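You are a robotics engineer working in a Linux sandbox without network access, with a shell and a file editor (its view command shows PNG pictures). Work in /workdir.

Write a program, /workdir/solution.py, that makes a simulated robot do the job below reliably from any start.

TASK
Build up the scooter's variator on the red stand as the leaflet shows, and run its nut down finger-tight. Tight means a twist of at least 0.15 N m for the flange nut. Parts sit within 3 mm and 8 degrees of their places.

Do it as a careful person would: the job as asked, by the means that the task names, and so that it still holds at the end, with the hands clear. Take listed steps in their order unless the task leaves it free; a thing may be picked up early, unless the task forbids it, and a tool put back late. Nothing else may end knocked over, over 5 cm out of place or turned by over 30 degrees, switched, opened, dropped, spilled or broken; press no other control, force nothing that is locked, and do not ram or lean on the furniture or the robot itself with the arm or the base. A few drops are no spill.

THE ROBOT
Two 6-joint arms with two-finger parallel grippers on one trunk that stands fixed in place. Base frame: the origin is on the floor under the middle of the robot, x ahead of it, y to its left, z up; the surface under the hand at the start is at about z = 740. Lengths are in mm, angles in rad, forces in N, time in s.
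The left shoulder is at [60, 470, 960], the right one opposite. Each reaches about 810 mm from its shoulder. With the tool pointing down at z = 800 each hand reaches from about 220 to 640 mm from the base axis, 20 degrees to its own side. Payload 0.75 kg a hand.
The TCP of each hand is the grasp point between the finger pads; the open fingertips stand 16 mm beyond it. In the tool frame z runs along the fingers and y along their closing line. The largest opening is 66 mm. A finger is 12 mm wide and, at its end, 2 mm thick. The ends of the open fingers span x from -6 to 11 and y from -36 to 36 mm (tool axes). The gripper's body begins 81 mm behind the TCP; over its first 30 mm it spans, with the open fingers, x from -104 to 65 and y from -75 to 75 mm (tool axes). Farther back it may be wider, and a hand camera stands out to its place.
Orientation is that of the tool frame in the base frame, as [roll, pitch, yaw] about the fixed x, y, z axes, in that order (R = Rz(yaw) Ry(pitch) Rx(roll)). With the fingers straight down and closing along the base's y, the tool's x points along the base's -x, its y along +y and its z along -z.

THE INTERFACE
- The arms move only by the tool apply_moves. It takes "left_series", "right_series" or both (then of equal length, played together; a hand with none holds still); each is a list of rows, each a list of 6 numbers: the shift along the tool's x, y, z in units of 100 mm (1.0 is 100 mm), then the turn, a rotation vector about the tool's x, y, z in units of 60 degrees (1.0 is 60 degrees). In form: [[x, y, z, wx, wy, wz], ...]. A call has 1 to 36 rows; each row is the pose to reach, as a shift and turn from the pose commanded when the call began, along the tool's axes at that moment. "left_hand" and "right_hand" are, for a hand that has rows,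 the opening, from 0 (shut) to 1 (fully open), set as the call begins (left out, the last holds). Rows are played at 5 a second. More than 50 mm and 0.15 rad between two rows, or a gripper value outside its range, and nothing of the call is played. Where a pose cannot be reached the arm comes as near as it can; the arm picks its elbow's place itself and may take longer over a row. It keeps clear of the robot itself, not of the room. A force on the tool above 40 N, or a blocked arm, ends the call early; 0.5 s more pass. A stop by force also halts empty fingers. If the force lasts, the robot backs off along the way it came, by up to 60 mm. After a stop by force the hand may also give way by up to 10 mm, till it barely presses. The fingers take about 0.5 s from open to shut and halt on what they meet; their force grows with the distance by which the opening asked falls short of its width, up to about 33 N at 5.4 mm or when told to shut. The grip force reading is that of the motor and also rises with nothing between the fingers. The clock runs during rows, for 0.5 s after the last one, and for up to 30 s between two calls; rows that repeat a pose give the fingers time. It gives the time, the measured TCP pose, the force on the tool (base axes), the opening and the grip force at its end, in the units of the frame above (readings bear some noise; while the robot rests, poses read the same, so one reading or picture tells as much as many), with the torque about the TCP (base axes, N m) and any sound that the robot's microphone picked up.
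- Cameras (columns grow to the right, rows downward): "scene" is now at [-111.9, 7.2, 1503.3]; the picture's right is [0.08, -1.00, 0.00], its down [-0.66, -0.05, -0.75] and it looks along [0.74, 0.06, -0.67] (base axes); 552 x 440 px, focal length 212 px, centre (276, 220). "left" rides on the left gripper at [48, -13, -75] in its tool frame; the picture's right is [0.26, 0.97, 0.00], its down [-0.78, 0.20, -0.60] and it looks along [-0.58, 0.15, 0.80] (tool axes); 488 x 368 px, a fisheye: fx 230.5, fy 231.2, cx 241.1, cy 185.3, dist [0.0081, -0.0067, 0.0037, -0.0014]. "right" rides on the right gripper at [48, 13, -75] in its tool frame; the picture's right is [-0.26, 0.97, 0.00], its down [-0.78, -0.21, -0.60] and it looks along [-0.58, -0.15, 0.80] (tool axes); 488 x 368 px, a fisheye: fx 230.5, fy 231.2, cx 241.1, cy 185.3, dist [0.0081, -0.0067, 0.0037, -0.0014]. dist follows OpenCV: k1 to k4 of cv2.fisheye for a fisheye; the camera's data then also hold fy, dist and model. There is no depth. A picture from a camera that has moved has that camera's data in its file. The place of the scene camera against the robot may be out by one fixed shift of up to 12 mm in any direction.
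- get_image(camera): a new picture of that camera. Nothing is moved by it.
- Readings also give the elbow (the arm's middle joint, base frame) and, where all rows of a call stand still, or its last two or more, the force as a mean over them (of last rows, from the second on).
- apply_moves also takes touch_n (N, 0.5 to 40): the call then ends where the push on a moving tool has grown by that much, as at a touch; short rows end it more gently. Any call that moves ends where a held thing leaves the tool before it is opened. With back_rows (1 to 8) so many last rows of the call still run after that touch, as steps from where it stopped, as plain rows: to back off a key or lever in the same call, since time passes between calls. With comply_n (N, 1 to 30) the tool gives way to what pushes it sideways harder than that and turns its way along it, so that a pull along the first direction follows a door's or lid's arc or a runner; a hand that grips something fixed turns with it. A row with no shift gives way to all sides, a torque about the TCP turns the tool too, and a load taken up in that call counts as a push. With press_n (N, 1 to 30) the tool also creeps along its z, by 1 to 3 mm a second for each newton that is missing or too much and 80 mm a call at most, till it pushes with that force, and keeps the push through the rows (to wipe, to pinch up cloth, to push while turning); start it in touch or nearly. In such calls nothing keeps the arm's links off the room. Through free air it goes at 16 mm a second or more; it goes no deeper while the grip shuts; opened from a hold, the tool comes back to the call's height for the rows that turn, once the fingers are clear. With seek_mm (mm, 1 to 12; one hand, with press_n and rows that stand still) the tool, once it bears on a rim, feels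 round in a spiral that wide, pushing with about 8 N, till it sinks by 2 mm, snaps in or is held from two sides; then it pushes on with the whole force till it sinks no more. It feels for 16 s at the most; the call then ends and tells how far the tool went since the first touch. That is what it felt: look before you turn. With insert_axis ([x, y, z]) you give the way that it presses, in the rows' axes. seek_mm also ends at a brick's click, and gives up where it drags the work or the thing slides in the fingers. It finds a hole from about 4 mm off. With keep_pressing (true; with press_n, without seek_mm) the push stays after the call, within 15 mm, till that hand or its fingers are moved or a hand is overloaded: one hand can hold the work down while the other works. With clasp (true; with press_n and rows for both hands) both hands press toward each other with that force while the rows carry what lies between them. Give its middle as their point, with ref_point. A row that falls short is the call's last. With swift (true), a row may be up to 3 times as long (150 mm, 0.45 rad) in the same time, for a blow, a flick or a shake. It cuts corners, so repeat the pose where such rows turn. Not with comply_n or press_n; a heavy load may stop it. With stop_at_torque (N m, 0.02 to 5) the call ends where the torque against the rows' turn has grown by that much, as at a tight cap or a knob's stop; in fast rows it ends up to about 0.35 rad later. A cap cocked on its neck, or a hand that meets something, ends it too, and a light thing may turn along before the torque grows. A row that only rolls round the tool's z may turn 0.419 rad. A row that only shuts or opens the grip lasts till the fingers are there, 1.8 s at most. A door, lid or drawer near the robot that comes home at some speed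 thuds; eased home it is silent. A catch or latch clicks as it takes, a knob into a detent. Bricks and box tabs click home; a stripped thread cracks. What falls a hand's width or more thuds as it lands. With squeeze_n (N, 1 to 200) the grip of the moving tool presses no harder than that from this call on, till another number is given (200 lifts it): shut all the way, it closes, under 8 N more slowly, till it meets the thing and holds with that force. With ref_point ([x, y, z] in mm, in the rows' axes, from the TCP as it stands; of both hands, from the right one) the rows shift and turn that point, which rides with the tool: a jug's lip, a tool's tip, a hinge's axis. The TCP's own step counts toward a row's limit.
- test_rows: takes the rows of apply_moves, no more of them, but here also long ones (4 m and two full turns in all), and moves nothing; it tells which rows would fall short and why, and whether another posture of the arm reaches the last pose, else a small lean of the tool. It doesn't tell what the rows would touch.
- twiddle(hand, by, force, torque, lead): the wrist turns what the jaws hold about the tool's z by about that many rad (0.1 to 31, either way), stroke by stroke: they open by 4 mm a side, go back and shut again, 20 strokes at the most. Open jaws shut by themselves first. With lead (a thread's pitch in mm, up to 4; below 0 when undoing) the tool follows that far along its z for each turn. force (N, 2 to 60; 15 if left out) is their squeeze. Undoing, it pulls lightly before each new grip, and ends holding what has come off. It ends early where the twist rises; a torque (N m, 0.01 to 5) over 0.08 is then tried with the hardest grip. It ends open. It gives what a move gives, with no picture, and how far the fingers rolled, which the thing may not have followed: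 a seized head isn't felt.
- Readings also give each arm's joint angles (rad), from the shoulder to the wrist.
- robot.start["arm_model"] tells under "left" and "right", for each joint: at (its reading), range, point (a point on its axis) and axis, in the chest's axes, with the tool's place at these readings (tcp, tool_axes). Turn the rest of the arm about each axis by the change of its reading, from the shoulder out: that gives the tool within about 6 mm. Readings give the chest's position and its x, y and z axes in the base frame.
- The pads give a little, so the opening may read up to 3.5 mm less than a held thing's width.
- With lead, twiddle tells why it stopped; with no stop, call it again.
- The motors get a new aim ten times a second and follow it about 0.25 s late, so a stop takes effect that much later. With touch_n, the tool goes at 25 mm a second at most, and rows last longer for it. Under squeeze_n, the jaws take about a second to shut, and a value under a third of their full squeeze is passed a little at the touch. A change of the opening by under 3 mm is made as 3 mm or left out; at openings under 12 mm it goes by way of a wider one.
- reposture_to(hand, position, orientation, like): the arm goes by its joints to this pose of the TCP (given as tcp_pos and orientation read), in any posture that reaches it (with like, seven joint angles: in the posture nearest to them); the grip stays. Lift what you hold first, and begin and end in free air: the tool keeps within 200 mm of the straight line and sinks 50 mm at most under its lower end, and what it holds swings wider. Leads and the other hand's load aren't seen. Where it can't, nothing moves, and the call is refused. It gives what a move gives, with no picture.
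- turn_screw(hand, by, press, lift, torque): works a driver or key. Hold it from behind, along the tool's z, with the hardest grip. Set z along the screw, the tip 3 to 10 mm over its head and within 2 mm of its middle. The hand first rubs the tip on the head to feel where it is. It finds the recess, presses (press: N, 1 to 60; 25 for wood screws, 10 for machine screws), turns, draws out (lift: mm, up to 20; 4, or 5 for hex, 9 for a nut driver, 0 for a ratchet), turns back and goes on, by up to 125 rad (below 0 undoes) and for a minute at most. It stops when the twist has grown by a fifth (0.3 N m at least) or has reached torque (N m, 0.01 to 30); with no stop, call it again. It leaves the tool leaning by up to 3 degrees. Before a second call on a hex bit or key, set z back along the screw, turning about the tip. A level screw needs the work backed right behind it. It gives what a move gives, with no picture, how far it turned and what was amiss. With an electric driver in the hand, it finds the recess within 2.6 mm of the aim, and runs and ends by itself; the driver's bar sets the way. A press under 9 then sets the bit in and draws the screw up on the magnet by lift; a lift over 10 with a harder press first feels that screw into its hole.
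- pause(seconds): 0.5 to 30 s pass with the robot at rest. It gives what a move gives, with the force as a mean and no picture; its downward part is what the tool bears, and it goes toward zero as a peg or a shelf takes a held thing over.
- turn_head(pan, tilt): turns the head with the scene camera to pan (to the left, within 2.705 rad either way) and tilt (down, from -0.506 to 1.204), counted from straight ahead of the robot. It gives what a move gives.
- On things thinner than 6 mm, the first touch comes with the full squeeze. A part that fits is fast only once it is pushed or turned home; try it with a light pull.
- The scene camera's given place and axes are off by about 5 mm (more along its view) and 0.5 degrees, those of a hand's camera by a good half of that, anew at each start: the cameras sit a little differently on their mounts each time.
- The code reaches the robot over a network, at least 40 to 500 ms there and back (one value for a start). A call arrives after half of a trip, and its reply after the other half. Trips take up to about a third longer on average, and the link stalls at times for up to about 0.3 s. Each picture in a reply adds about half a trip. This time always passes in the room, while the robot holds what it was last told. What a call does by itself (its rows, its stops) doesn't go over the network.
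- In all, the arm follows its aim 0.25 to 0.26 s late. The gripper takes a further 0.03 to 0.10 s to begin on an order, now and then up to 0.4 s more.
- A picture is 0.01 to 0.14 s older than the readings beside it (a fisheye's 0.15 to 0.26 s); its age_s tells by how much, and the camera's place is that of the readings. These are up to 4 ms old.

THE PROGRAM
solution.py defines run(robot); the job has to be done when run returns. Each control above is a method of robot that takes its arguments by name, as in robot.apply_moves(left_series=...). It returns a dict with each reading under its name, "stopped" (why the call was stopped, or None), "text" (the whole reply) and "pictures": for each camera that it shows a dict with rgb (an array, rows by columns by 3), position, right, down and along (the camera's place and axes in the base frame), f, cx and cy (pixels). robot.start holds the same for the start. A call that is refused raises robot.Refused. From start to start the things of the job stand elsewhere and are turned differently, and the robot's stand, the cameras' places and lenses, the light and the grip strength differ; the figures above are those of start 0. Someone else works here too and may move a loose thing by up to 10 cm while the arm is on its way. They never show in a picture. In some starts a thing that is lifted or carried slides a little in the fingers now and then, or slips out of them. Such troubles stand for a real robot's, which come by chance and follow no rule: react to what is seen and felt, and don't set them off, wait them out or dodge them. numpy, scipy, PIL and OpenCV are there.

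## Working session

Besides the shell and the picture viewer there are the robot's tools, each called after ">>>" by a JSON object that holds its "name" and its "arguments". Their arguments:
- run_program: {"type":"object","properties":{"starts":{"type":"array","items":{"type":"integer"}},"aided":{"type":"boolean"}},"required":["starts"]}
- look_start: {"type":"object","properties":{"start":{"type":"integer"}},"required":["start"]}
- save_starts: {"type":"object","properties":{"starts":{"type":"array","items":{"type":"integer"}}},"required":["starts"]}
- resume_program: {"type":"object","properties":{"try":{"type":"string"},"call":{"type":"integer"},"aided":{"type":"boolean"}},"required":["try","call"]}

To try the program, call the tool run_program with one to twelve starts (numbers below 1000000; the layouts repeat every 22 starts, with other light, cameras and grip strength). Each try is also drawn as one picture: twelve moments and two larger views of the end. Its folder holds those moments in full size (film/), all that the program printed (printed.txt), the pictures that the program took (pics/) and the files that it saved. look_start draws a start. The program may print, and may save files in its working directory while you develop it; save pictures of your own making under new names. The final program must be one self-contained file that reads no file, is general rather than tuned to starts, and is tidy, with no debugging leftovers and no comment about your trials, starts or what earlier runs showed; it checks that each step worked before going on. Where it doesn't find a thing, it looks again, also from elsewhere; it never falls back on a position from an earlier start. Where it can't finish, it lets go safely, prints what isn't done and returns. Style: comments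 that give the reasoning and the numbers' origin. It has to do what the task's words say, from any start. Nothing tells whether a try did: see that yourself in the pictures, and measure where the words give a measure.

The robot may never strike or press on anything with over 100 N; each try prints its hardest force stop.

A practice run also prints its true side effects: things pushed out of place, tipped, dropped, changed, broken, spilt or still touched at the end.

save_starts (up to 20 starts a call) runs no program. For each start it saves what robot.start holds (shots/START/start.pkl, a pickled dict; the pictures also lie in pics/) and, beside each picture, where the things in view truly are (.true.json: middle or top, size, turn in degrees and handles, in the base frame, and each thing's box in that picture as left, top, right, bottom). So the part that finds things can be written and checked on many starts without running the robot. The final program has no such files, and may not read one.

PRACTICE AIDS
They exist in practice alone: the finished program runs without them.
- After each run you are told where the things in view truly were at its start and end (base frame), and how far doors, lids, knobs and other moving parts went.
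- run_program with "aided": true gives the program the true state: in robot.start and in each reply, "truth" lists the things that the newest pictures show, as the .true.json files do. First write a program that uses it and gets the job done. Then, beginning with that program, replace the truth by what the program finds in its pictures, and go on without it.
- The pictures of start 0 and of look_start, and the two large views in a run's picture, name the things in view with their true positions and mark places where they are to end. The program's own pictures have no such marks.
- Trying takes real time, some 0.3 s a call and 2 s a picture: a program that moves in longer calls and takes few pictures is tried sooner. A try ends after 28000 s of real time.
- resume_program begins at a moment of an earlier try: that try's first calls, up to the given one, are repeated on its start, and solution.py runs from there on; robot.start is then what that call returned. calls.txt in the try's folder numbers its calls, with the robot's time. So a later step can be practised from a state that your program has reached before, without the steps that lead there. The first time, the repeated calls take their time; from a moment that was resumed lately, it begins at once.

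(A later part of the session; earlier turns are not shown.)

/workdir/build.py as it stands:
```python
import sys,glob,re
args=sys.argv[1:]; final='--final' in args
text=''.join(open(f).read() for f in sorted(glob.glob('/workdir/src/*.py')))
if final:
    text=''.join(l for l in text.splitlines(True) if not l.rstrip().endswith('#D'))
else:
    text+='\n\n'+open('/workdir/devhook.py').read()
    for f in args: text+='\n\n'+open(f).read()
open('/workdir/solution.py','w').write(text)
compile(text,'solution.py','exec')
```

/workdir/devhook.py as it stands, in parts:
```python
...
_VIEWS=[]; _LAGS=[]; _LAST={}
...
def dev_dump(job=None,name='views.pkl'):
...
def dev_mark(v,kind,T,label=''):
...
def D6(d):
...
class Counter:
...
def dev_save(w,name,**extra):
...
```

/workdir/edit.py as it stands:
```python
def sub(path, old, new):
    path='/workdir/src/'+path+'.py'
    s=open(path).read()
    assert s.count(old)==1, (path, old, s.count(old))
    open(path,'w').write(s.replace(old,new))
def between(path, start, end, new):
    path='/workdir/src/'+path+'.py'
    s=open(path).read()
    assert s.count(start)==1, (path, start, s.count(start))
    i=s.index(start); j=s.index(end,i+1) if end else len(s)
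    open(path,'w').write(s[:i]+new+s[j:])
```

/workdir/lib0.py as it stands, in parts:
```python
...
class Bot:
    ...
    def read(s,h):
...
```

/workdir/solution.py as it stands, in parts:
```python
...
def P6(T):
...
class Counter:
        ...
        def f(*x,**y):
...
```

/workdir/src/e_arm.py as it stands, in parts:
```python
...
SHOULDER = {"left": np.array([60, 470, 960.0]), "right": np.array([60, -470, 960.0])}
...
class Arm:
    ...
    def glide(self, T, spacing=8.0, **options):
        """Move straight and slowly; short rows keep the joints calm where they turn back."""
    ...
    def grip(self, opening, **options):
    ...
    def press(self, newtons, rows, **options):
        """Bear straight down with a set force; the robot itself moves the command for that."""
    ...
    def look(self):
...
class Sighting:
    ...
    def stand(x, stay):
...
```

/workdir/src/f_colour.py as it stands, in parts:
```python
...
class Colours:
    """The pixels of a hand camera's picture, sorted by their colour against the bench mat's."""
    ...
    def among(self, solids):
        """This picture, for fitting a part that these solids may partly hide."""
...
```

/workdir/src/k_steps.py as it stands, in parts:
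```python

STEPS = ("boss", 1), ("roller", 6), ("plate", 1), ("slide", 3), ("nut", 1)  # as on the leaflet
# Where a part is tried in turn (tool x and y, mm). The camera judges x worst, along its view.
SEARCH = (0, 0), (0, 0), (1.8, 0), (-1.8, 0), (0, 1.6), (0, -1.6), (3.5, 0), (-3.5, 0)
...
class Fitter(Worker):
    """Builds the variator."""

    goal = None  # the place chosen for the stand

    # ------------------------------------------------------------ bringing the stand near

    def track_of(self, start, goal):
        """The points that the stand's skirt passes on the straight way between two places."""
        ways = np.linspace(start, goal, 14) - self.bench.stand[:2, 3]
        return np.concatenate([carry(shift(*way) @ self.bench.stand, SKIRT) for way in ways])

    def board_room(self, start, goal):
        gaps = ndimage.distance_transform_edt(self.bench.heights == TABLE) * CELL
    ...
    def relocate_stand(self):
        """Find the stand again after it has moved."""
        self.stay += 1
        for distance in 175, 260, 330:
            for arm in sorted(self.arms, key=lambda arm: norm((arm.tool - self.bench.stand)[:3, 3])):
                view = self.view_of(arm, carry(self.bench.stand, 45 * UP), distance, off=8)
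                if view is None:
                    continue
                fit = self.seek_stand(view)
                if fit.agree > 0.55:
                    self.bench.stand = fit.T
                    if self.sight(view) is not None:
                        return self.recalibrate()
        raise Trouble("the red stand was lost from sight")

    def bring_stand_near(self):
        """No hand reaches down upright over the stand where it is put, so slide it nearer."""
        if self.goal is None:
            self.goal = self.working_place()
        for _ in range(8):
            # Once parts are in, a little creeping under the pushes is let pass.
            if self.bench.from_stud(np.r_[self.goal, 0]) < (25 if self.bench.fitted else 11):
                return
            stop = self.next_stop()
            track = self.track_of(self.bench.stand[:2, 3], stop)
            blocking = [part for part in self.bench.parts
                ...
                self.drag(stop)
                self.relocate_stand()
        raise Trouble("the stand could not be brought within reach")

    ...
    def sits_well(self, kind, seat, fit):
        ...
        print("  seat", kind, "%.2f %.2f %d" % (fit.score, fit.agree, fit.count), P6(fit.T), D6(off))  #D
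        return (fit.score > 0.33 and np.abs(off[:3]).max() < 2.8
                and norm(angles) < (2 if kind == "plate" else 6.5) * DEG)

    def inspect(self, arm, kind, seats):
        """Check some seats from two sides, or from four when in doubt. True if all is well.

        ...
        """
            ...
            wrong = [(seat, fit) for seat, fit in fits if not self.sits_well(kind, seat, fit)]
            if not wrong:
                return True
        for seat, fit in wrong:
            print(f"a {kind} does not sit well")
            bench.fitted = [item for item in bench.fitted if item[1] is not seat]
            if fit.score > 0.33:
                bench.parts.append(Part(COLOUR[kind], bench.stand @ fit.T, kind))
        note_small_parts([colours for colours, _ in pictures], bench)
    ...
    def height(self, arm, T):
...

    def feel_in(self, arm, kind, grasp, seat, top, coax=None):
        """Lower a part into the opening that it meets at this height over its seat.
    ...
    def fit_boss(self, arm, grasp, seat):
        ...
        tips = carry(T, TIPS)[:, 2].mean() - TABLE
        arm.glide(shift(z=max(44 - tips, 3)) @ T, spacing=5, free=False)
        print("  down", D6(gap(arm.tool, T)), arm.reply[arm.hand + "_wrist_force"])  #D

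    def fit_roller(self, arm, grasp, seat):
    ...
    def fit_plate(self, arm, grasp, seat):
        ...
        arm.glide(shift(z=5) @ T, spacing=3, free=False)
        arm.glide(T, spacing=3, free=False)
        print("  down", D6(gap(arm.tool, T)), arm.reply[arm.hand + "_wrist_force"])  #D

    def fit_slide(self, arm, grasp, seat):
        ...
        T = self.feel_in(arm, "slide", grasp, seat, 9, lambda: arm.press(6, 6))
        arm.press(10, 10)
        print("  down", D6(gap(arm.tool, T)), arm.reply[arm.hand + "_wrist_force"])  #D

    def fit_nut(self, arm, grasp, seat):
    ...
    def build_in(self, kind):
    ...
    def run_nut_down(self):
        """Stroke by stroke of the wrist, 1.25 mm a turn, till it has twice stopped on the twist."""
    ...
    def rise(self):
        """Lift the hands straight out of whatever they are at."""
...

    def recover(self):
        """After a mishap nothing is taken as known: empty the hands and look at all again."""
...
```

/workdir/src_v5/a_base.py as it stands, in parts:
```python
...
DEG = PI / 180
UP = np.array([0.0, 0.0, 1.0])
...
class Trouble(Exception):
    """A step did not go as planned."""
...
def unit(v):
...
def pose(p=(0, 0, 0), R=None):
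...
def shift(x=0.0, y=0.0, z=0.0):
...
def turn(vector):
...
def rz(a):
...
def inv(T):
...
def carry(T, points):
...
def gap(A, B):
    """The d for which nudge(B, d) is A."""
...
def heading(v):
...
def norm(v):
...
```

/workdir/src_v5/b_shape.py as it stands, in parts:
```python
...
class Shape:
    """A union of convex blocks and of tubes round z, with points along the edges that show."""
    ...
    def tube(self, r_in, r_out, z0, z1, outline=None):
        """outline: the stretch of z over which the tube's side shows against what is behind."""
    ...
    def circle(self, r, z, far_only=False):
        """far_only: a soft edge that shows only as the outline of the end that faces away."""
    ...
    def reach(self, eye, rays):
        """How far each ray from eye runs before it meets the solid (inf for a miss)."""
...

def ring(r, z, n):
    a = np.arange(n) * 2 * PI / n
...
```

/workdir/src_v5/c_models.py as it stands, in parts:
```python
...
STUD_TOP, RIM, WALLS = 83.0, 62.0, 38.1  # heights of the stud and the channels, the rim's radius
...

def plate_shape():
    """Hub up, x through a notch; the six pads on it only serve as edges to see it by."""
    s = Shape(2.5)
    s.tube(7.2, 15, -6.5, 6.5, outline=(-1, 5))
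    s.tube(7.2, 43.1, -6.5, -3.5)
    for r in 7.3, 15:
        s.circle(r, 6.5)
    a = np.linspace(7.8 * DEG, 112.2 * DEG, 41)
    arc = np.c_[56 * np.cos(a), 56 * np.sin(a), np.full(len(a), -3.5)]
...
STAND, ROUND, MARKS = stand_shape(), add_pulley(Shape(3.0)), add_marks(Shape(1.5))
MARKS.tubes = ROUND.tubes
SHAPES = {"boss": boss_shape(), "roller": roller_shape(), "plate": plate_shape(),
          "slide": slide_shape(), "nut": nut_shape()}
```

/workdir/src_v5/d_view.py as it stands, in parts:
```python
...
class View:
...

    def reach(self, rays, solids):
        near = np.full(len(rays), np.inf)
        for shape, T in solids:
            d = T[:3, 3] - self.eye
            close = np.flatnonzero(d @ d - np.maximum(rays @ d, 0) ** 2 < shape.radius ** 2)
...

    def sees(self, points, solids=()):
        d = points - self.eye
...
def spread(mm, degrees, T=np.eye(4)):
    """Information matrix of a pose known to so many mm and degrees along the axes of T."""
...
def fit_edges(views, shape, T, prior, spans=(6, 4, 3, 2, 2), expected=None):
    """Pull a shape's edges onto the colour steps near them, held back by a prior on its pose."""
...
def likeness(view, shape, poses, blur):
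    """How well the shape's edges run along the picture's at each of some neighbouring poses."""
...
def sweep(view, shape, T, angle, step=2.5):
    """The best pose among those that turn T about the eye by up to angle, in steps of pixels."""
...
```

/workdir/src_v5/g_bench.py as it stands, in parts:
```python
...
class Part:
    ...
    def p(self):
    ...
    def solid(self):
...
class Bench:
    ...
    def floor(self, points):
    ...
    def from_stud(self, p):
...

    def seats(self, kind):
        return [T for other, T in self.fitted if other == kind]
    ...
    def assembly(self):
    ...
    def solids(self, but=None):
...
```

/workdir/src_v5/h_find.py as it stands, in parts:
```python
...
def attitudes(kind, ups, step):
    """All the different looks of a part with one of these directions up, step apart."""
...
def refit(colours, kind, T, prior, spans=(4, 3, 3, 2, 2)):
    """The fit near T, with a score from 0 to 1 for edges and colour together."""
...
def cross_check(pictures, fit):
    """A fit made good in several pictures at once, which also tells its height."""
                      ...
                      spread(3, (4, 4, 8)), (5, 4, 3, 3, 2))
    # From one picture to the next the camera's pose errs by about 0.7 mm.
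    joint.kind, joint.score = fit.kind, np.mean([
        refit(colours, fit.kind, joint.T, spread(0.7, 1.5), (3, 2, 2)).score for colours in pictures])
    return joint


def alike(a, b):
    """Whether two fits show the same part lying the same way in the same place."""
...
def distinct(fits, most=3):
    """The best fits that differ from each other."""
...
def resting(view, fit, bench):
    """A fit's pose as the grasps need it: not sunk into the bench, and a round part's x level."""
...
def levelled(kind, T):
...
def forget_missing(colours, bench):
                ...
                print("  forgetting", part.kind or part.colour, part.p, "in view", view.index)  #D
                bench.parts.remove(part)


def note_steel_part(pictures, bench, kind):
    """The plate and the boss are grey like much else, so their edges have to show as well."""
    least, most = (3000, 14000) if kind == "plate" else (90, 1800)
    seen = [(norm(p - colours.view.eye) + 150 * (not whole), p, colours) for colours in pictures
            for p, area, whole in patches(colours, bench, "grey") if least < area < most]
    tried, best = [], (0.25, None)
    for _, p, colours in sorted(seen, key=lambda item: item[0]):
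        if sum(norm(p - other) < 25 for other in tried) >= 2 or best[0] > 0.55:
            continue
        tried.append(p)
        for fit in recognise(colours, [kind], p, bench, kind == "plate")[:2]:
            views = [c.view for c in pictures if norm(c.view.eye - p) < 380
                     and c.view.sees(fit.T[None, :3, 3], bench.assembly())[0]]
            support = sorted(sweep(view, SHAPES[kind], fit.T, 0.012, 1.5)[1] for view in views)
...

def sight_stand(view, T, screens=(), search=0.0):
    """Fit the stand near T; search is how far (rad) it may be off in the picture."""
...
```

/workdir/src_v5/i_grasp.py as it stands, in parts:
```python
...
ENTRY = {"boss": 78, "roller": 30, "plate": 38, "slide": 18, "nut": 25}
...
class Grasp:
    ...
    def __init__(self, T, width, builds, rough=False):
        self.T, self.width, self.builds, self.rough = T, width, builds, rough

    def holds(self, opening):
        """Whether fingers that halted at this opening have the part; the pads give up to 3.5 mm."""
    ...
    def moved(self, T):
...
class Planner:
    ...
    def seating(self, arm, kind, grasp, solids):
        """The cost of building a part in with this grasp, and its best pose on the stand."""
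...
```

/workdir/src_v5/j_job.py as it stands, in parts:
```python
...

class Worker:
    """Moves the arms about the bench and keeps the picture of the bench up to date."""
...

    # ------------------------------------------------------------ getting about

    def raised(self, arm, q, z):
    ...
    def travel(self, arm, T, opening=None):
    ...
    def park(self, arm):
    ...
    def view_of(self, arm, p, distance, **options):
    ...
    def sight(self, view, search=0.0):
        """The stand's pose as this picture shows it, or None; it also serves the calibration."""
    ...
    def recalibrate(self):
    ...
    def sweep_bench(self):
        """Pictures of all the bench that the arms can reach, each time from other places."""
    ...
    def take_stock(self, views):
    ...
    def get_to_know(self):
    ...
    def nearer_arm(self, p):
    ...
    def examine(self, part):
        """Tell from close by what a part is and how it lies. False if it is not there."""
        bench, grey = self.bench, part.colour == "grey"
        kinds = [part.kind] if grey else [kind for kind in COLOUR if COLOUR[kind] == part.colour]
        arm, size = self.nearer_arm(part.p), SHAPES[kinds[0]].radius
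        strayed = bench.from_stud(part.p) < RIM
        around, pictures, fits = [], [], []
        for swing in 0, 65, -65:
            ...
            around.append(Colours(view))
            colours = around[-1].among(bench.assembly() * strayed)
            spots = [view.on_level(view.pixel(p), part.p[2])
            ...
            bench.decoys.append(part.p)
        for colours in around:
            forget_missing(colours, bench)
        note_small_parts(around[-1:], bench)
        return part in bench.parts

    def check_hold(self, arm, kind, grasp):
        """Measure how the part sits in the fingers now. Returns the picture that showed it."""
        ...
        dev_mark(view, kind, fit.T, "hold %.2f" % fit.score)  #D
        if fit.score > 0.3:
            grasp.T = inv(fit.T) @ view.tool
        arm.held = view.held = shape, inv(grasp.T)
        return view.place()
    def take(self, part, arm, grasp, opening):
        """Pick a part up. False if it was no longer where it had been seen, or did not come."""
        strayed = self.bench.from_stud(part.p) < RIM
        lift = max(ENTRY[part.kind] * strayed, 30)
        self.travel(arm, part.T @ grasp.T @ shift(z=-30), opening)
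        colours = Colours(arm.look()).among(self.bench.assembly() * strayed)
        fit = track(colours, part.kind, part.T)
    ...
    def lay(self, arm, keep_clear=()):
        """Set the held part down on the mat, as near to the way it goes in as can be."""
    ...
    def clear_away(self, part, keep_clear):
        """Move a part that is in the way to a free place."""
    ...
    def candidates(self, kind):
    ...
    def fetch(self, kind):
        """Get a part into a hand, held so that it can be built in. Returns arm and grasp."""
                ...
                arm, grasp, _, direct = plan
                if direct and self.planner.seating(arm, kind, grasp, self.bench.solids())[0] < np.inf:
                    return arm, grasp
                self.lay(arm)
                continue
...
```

```bash
cd /workdir && python3 - <<'E'
exec(open('edit.py').read())
# ray casting as a free function
between('d_view','''    def reach(self, rays, solids):''','''    def sees(''','''    def reach(self, rays, solids):
        return first_hit(self.eye, rays, solids)

''')
sub('b_shape','''def ring(r, z, n):''','''def first_hit(eye, rays, solids):
    """How far each ray runs before it meets any of these (shape, pose) pairs."""
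    near = np.full(len(rays), np.inf)
    for shape, T in solids:
        d = T[:3, 3] - eye
        close = np.flatnonzero(d @ d - np.maximum(rays @ d, 0) ** 2 < shape.radius ** 2)
        if len(close):
            hits = shape.reach(carry(inv(T), eye), rays[close] @ T[:3, :3])
            near[close] = np.minimum(near[close], hits)
    return near


def ring(r, z, n):''')
sub('c_models','''def plate_shape():
    """Hub up, x through a notch; the six pads on it only serve as edges to see it by."""
    s = Shape(2.5)
    s.tube(7.2, 15, -6.5, 6.5, outline=(-1, 5))
    s.tube(7.2, 43.1, -6.5, -3.5)
    for r in 7.3, 15:
        s.circle(r, 6.5)
''','''def disc_shape(radius, spacing):
    """What is round about the plate: its hub, and a disc under that."""
    s = Shape(spacing)
    s.tube(7.2, 15, -6.5, 6.5, outline=(-1, 5))
    s.tube(7.2, radius, -6.5, -3.5)
    for r in 7.3, 15:
        s.circle(r, 6.5)
    return s


def plate_shape():
    """Hub up, x through a notch; the six pads on it only serve as edges to see it by."""
    s = disc_shape(43.1, 2.5)
''')
sub('c_models','''MARKS.tubes = ROUND.tubes
''','''MARKS.tubes = ROUND.tubes
DISC = disc_shape(56, 4.0)  # the plate, while the turn of its notches is not known
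DISC.circle(56, -3.5)
''')
sub('h_find','''def sight_stand(''','''def lying_ways(bench, shape, starts, span):
    """Poses in which a round part may come to rest within span of the stud.

    It is put down at places 11 mm apart, and tipped this way and that while it sinks by it.
    """
    stud = bench.stand[:3, 3]
    cells = stud + np.mgrid[-200:200:2, -200:200:2, 30:31].reshape(3, -1).T
    eye = stud + 1e4 * UP
    tops = eye[2] - first_hit(eye, unit(cells - eye), bench.assembly())
    tops = ndimage.maximum_filter(np.maximum(tops, bench.floor(cells)).reshape(200, 200), 2)
    points = np.concatenate([ring(r, z, int(r) + 4) for r_in, r_out, z0, z1 in shape.tubes
                             for r in np.arange(r_out, r_in, -7)
                             for z in np.linspace(z0, z1, int((z1 - z0) / 7) + 2)])
    places = [p for p in itertools.product(range(-132, 133, 11), repeat=2) if norm(p) < span]
    R = np.array([T[:3, :3] for T in starts] * len(places))
    places = np.repeat(places, len(starts), 0)

    def heights(R):
        x, y, z = (R @ points.T).swapaxes(0, 1)
        i, j = (((d + places[:, k, None] + 201) / 2).astype(int) for k, d in enumerate((x, y)))
        return (tops[i, j] - z).max(1)

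    z = heights(R)
    for k, angle in enumerate(np.geomspace(0.25, 0.03, 50)):
        tipped = turn(angle * rz(2.4 * k)[:3, 0])[:3, :3] @ R
        lower = heights(tipped)
        R[lower < z], z = tipped[lower < z], np.minimum(z, lower)
    return [pose(np.r_[stud[:2] + p, height], attitude) for p, height, attitude in zip(places, z, R)]


def rummage(pictures, bench, kind):
    """The best fit of the plate or the boss on or against the stand, which is as grey as they."""
    pictures = [colours.among(bench.assembly()) for colours in pictures]
    views = [colours.view for colours in pictures]
    if kind == "plate":
        shape, starts, span = DISC, [np.eye(4)], RIM + 65
    else:
        shape, starts, span = SHAPES[kind], [*attitudes(kind, [UP, (1, 0, 0)], 18 * DEG)], RIM + 35
    found = []
    for T in lying_ways(bench, shape, starts, span):
        swept = [sweep(view, shape, T, 6 / norm(T[:3, 3] - view.eye), 2) for view in views]
        found.append((sum(score for _, score in swept), max(swept, key=lambda item: item[1])[0]))
    fits = []
    for _, T in sorted(found, key=lambda item: -item[0])[:40]:
        fit = fit_edges(views, shape, T, spread(6, 10), (8, 6, 5, 4, 3, 3))
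        if kind == "plate":
            fit.T = max((fit.T @ rz(a * DEG) for a in range(0, 120, 5)), key=lambda T: sum(
                likeness(view, SHAPES[kind], [T], 1.2)[0] for view in views))
        fit.kind = kind
        if not any(alike(fit, other) for other in fits):
            fits.append(cross_check(pictures, fit))
    print("  rummage", [("%.2f" % f.score, P6(f.T)) for f in distinct(fits)])  #D
    return max(fits, key=lambda fit: fit.score)


def sight_stand(''')
E
python3 - <<'E'
import json,glob
print(open('/workdir/runs/026_start113/pics/354_right.json').read()[:900])
E
sed -n 1,60p exp/e30.py
```

```text
{"position": [407.9, -130.3, 867.0], "right": [0.329, 0.943, 0.0502], "down": [0.6533, -0.2656, 0.709], "along": [0.6819, -0.2006, -0.7034], "f": 230.5, "cx": 241.1, "cy": 185.3, "fy": 231.2, "dist": [0.0081, -0.0067, 0.0037, -0.0014], "model": "fisheye", "age_s": 0.213}
def run(robot):
    robot=Counter(robot); w=Fitter(robot); rng=np.random.default_rng(int(robot.start['left_tcp_pos'][2]*10))
    w.bench.heights[:]=860
    for arm in w.arms:
        n=0
        while n<22:
            p=np.array([rng.uniform(320,650),arm.side*rng.uniform(0,420),rng.uniform(880,930)])
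            T=pose(p)@rz(heading(p-SHOULDER[arm.hand]))@ry(-rng.uniform(0,55)*DEG)@DOWN@rz(rng.uniform(-2,2))
            if arm.joints(T,0.05) is None or arm.joints(shift(z=40)@T,0.05) is None: continue
            n+=1
            try:
                if n%2: w.travel(arm,T,30)
                else: arm.follow([arm.joints(shift(z=40)@T),arm.joints(T)])
                if n%3==0: arm.glide(shift(z=-15)@T); arm.glide(shift(z=15)@T)
            except Trouble as e: print(e)
        w.park(arm)
    dev_dump()
```

```bash
cd /workdir && python3 - <<'E'
import glob,re,collections,numpy as np
H=collections.defaultdict(list); D=collections.defaultdict(list)
for f in sorted(glob.glob('runs/02[3-6]*/printed.txt')):
    kind=None
    for l in open(f):
        s=l.split()
        if not s: continue
        if s[0]=='plan': kind=s[1]
        if s[0]=='hold': H[kind].append((float(s[4]),f[9:17],s[1]))
        if s[0]=='down': D[kind].append(float(s[3]))
for k,v in H.items(): print(k,len(v),np.percentile([x[0] for x in v],[5,25,50]).round(2),sorted(v)[:9])
for k,v in D.items(): print(k,sorted(v))
E
```

```text
boss 37 [0.57 0.66 0.71] [(0.54, 'start113', '23'), (0.55, 'start113', '24'), (0.58, 'start110', '23'), (0.59, 'start113', '28'), (0.6, 'start110', '24'), (0.6, 'start113', '34'), (0.62, 'start127', '28'), (0.65, 'start116', '27'), (0.65, 'start118', '33')]
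roller 224 [0.56 0.64 0.7 ] [(0.24, 'start90/', '70'), (0.33, 'start90/', '42'), (0.35, 'start101', '35'), (0.39, 'start113', '67'), (0.4, 'start115', '86'), (0.4, 'start90/', '31'), (0.46, 'start115', '90'), (0.53, 'start111', '53'), (0.53, 'start115', '64')]
plate 41 [0.22 0.74 0.78] [(0.2, 'start113', '106'), (0.21, 'start113', '108'), (0.22, 'start113', '107'), (0.58, 'start118', '102'), (0.7, 'start110', '91'), (0.73, 'start111', '107'), (0.73, 'start114', '80'), (0.73, 'start117', '88'), (0.74, 'start114', '82')]
slide 102 [0.55 0.69 0.75] [(0.12, 'start118', '22'), (0.17, 'start118', '21'), (0.49, 'start110', '98'), (0.5, 'start118', '122'), (0.51, 'start118', '123'), (0.55, 'start118', '127'), (0.6, 'start123', '123'), (0.6, 'start90/', '137'), (0.61, 'start118', '114')]
nut 26 [0.52 0.6  0.64] [(0.44, 'start122', '148'), (0.51, 'start115', '129'), (0.53, 'start117', '125'), (0.55, 'start114', '110'), (0.57, 'start128', '117'), (0.6, 'start111', '142'), (0.6, 'start111', '143'), (0.61, 'start115', '130'), (0.63, 'start114', '111')]
boss [2.3, 3.4, 3.7, 4.0, 4.5, 4.5, 4.8, 5.3, 5.4, 5.5, 6.0, 6.7, 7.1, 7.5]
plate [0.7, 1.0, 1.0, 1.0, 1.1, 1.1, 1.5, 1.6, 2.0, 2.0, 2.6, 23.4]
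slide [-17.3, -5.1, -4.9, -4.8, -4.5, -4.5, -4.4, -4.3, -4.3, -4.2, -4.2, -4.2, -4.1, -4.1, -4.0, -3.9, -3.8, -3.8, -3.5, -3.4, -3.2, -3.0, -2.9, -2.3, -0.8, -0.8, -0.5, -0.3, 0.2, 0.2, 0.6, 2.3, 4.0]
```

```bash
cd /workdir && python3 - <<'E'
exec(open('edit.py').read())
# --- weighted cross check
between('h_find','''    # From one picture to the next the camera's pose errs''','''    return joint''','''    # From one picture to the next the camera's pose errs by about 0.7 mm.
    each = [refit(colours, fit.kind, joint.T, spread(0.7, 1.5), (3, 2, 2)) for colours in pictures]
    joint.kind = fit.kind
    joint.score = np.average([one.score for one in each], weights=[one.count + 1 for one in each])
''')
# --- bench helper
sub('g_bench','''    def seats(self, kind):''','''    def at_stand(self, part):
        """Whether a loose part may be lying on the pulley or leaning against it."""
        return self.from_stud(part.p) < RIM + part.solid[0].radius - 6

    def seats(self, kind):''')
# --- worker
sub('j_job','''class Worker:''','''PATIENCE = 3600  # s; the job takes about 1200 s when nothing goes wrong


class Worker:''')
sub('j_job','''    # ------------------------------------------------------------ getting about
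''','''    def mind_the_time(self):
        if max(arm.reply["t"] for arm in self.arms) > PATIENCE:
            raise TimeoutError("too much has gone wrong")

    # ------------------------------------------------------------ getting about
''')
sub('j_job','''        bench, grey = self.bench, part.colour == "grey"
''','''        self.mind_the_time()
        bench, grey = self.bench, part.colour == "grey"
''')
sub('j_job','''        strayed = bench.from_stud(part.p) < RIM
        around, pictures''','''        strayed = bench.at_stand(part)
        around, pictures''')
sub('j_job','around[-1].among(bench.assembly() * strayed)','around[-1].among(bench.assembly())')
between('j_job','''        bench.parts.remove(part)
        if fits and fits[0].score > 0.25''','''        for colours in around:''','''        bench.parts.remove(part)
        fit = fits[0] if fits else None
        if fit and any(norm((fit.T - T)[:3, 3]) < 5 for _, T in bench.assembly()):
            fit = None  # that one is built in already
        # A coloured thing that keeps showing badly is still there, so the best guess has to do.
        if fit and fit.score > (0.25 if grey or part.failures < 2 else 0.08):
            part.kind, part.T = fit.kind, resting(pictures[-1].view, fit, bench)
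            # The same thing may have been listed twice, from two sides.
            bench.parts = [other for other in bench.parts if other.colour != part.colour
                           or norm((other.p - part.p)[:2]) > 11] + [part]
        elif grey:
            bench.decoys.append(part.p)
        elif fit and part.failures < 2:
            part.kind, part.failures = None, part.failures + 1
            bench.parts.append(part)
''')
sub('j_job','''        return part in bench.parts

    def check_hold''','''        return part in bench.parts and part.kind is not None

    def check_hold''')
sub('j_job','''        if fit.score > 0.3:
            grasp.T = inv(fit.T) @ view.tool
''','''        grasp.seen = fit.score > 0.3
        if grasp.seen:
            grasp.T = inv(fit.T) @ view.tool
''')
sub('i_grasp','''        self.T, self.width, self.builds, self.rough = T, width, builds, rough
''','''        self.T, self.width, self.builds, self.rough = T, width, builds, rough
        self.seen = False  # whether the last picture showed the part in the fingers that way
''')
sub('j_job','''        strayed = self.bench.from_stud(part.p) < RIM
        lift = max(ENTRY[part.kind] * strayed, 30)
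''','''        lift = max(ENTRY[part.kind] * (self.bench.from_stud(part.p) < RIM), 30)
''')
sub('j_job','Colours(arm.look()).among(self.bench.assembly() * strayed)','Colours(arm.look()).among(self.bench.assembly())')
sub('j_job','''                if direct and self.planner.seating(arm, kind, grasp, self.bench.solids())[0] < np.inf:
                    return arm, grasp
''','''                cost = self.planner.seating(arm, kind, grasp, self.bench.solids())[0]
                if direct and cost < np.inf and (grasp.seen or part.laid > 2):
                    return arm, grasp
''')
# --- fitter
sub('k_steps','''STEPS = ("boss", 1), ("roller", 6), ("plate", 1), ("slide", 3), ("nut", 1)  # as on the leaflet
''','''STEPS = {"boss": 1, "roller": 6, "plate": 1, "slide": 3, "nut": 1}  # as on the leaflet
COVERS = {"plate": "roller", "slide": "plate", "nut": "slide"}  # what each step builds upon
# The least score of a fit that shows a part in its seat; the bare pulley's edges give up to 0.35.
SURE = {"boss": 0.42, "roller": 0.34, "plate": 0.52, "slide": 0.34}
''')
sub('k_steps','''    goal = None  # the place chosen for the stand
''','''    goal = None  # the place chosen for the stand
    checked = None  # the kind of part last seen to be all in place
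''')
sub('k_steps','return (fit.score > 0.33 and np.abs','return (fit.score > SURE[kind] and np.abs')
sub('k_steps','''            if not wrong:
                return True
''','''            if not wrong:
                self.checked = kind if len(seats) == STEPS[kind] else None
                return True
        self.checked = None
''')
sub('k_steps','''            if fit.score > 0.33:
                bench.parts''','''            if fit.score > SURE[kind]:
                bench.parts''')
sub('k_steps','''    def feel_in(self''','''    def check_down(self, arm, kind, T, mm):
        print("  down", D6(gap(arm.tool, T)), arm.reply[arm.hand + "_wrist_force"])  #D
        if abs(self.height(arm, T)) > mm:
            raise Trouble(f"the {kind} does not come to rest at the height of its seat")

    def feel_in(self''')
L='''        print("  down", D6(gap(arm.tool, T)), arm.reply[arm.hand + "_wrist_force"])  #D
'''
sub('k_steps','spacing=5, free=False)\n'+L,'spacing=5, free=False)\n        self.check_down(arm, "boss", T, 20)\n')
sub('k_steps','arm.glide(T, spacing=3, free=False)\n'+L,'arm.glide(T, spacing=3, free=False)\n        self.check_down(arm, "plate", T, 8)\n')
sub('k_steps','arm.press(10, 10)\n'+L,'arm.press(10, 10)\n        self.check_down(arm, "slide", T, 9)  # the pads slip on by up to 5 mm once it is home\n')
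between('k_steps','''    def recover(self):''',None,'''    def search_stand(self):
        """Pictures of the stand from all round; a missing steel part may have fallen onto it."""
        bench = self.bench
        views = [self.view_of(arm, carry(bench.stand, 30 * UP), 200, swing=swing, off=12)
                 for arm in self.arms for swing in (-60, 60)]
        views = [view for view in views if view]
        for kind in "boss", "plate":
            if not bench.seats(kind) and not self.candidates(kind):
                fit = rummage([Colours(view) for view in views], bench, kind)
                [dev_mark(view, kind, fit.T, "rummage %.2f" % fit.score) for view in views]  #D
                if fit.score > SURE[kind]:
                    bench.parts.append(Part("grey", levelled(kind, fit.T), kind))
        return views

    def recover(self):
        """After a mishap nothing is taken as known: empty the hands and look at all again."""
        self.checked = None
        self.rise()
        if not self.relocate_stand():
            print("the red stand does not show clearly; something may be lying on it")
        for arm in self.arms:
            if arm.held:
                self.lay(arm)
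        self.take_stock(self.search_stand() + self.sweep_bench())

    def left(self):
        return [kind for kind, count in STEPS.items() if len(self.bench.seats(kind)) < count]

    def take_a_step(self):
        """Build in the next part, unless something else has to come first."""
        bench, kind = self.bench, self.left()[0]
        for part in bench.parts:
            if part.colour == "grey" and bench.at_stand(part) and part.failures < 3:
                return self.clear_away(part, [])
        # Each part was checked as it went in, but a later one may have jogged it.
        below = COVERS.get(kind, self.checked)
        if below != self.checked:
            return self.inspect(self.nearer_arm(bench.stand[:3, 3]), below, bench.seats(below))
        self.bring_stand_near()
        self.build_in(kind)
        dev_save(self, "%s%d" % (kind, len(bench.seats(kind)))) if kind != "nut" else None  #D

    def assemble(self):
        upset = False
        for _ in range(60):
            self.mind_the_time()
            try:
                if upset:
                    self.recover()
                upset = False
                if not self.left():
                    return self.run_nut_down()
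                self.take_a_step()
            except (Trouble, self.robot.Refused) as trouble:
                print(trouble)
                upset = True
        raise Trouble("too much has gone wrong")

    def stand_back(self):
        self.rise()
        for arm in self.arms:
            if arm.held:
                self.lay(arm)
            self.park(arm)


def run(robot):
    robot = Counter(robot)  #D
    fitter = Fitter(robot)
    try:
        fitter.get_to_know()
        dev_save(fitter, "survey")  #D
        fitter.assemble()
        print("the variator is built and its nut is tight")
    except Exception as error:
        __import__("traceback").print_exc()  #D
        print(f"stopping: {error}")
        print("not done: " + ", ".join(fitter.left() + ["tightening the nut"]))
    try:
        fitter.stand_back()
    except Exception as error:
        print(f"the hands could not be drawn back: {error}")
    dev_dump()  #D
''')
sub('k_steps','''        """Find the stand again after it has moved."""''','''        """Find the stand again after it has moved. False if it does not show."""''')
sub('k_steps','''                if fit.agree > 0.55:
                    self.bench.stand = fit.T
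                    if self.sight(view) is not None:
                        return self.recalibrate()
        raise Trouble("the red stand was lost from sight")
''','''                known, self.bench.stand = self.bench.stand, fit.T
                if fit.agree > 0.55 and self.sight(view) is not None:
                    self.recalibrate()
                    return True
                self.bench.stand = known
        return False
''')
sub('k_steps','''                self.relocate_stand()
        raise Trouble("the stand could not''','''                if not self.relocate_stand():
                    raise Trouble("the red stand was lost from sight")
        raise Trouble("the stand could not''')
E
cat > exp/e31.py <<'E'
# drop the boss and the plate on and beside the stand, and recover
def run(robot):
    robot=Counter(robot); w=Fitter(robot); rng=np.random.default_rng(int(robot.start['left_tcp_pos'][2]*10))
    global PATIENCE; PATIENCE=1e5
    def truth(kind):
        for v in _VIEWS[::-1]:
            for t in v.truth or []:
                if t['name']=={'boss':'steel boss','plate':'ramp plate'}[kind]: return v.index,t['centre'],t['tilt']
    try:
        w.get_to_know(); w.bring_stand_near(); dev_save(w,'near')
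        for kind,radii in ('boss',(20,40,58)),('plate',(30,60,85)):
            for r in radii:
                arm,grasp=w.fetch(kind)
                seat=w.planner.seating(arm,kind,grasp,w.bench.solids())[1]
                a=heading(SHOULDER[arm.hand]-w.bench.stand[:3,3])+rng.uniform(-1.2,1.2)
                w.travel(arm,shift(r*np.cos(a),r*np.sin(a),ENTRY[kind]+8)@w.bench.stand@seat@grasp.T)
                arm.held=None; arm.grip(50); print('DROPPED',kind,r,'view',len(_VIEWS))
                w.rise(); print('relocate',w.relocate_stand())
                views=w.search_stand(); print('TRUTH',truth(kind),[P6(p.T) for p in w.candidates(kind)])
                if not w.candidates(kind):
                    w.take_stock(views+w.sweep_bench()); print('TRUTH',truth(kind),[P6(p.T) for p in w.candidates(kind)])
                for _ in range(3):
                    for part in w.candidates(kind):
                        if w.bench.at_stand(part): w.clear_away(part,[])
                if not w.candidates(kind) or w.bench.at_stand(w.candidates(kind)[0]): print('LOST',kind); break
            else:
                if kind=='boss': w.build_in(kind)
    except Exception as error:
        __import__("traceback").print_exc()
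    dev_dump()
E
python3 build.py exp/e31.py
```

```text
(no output)
```

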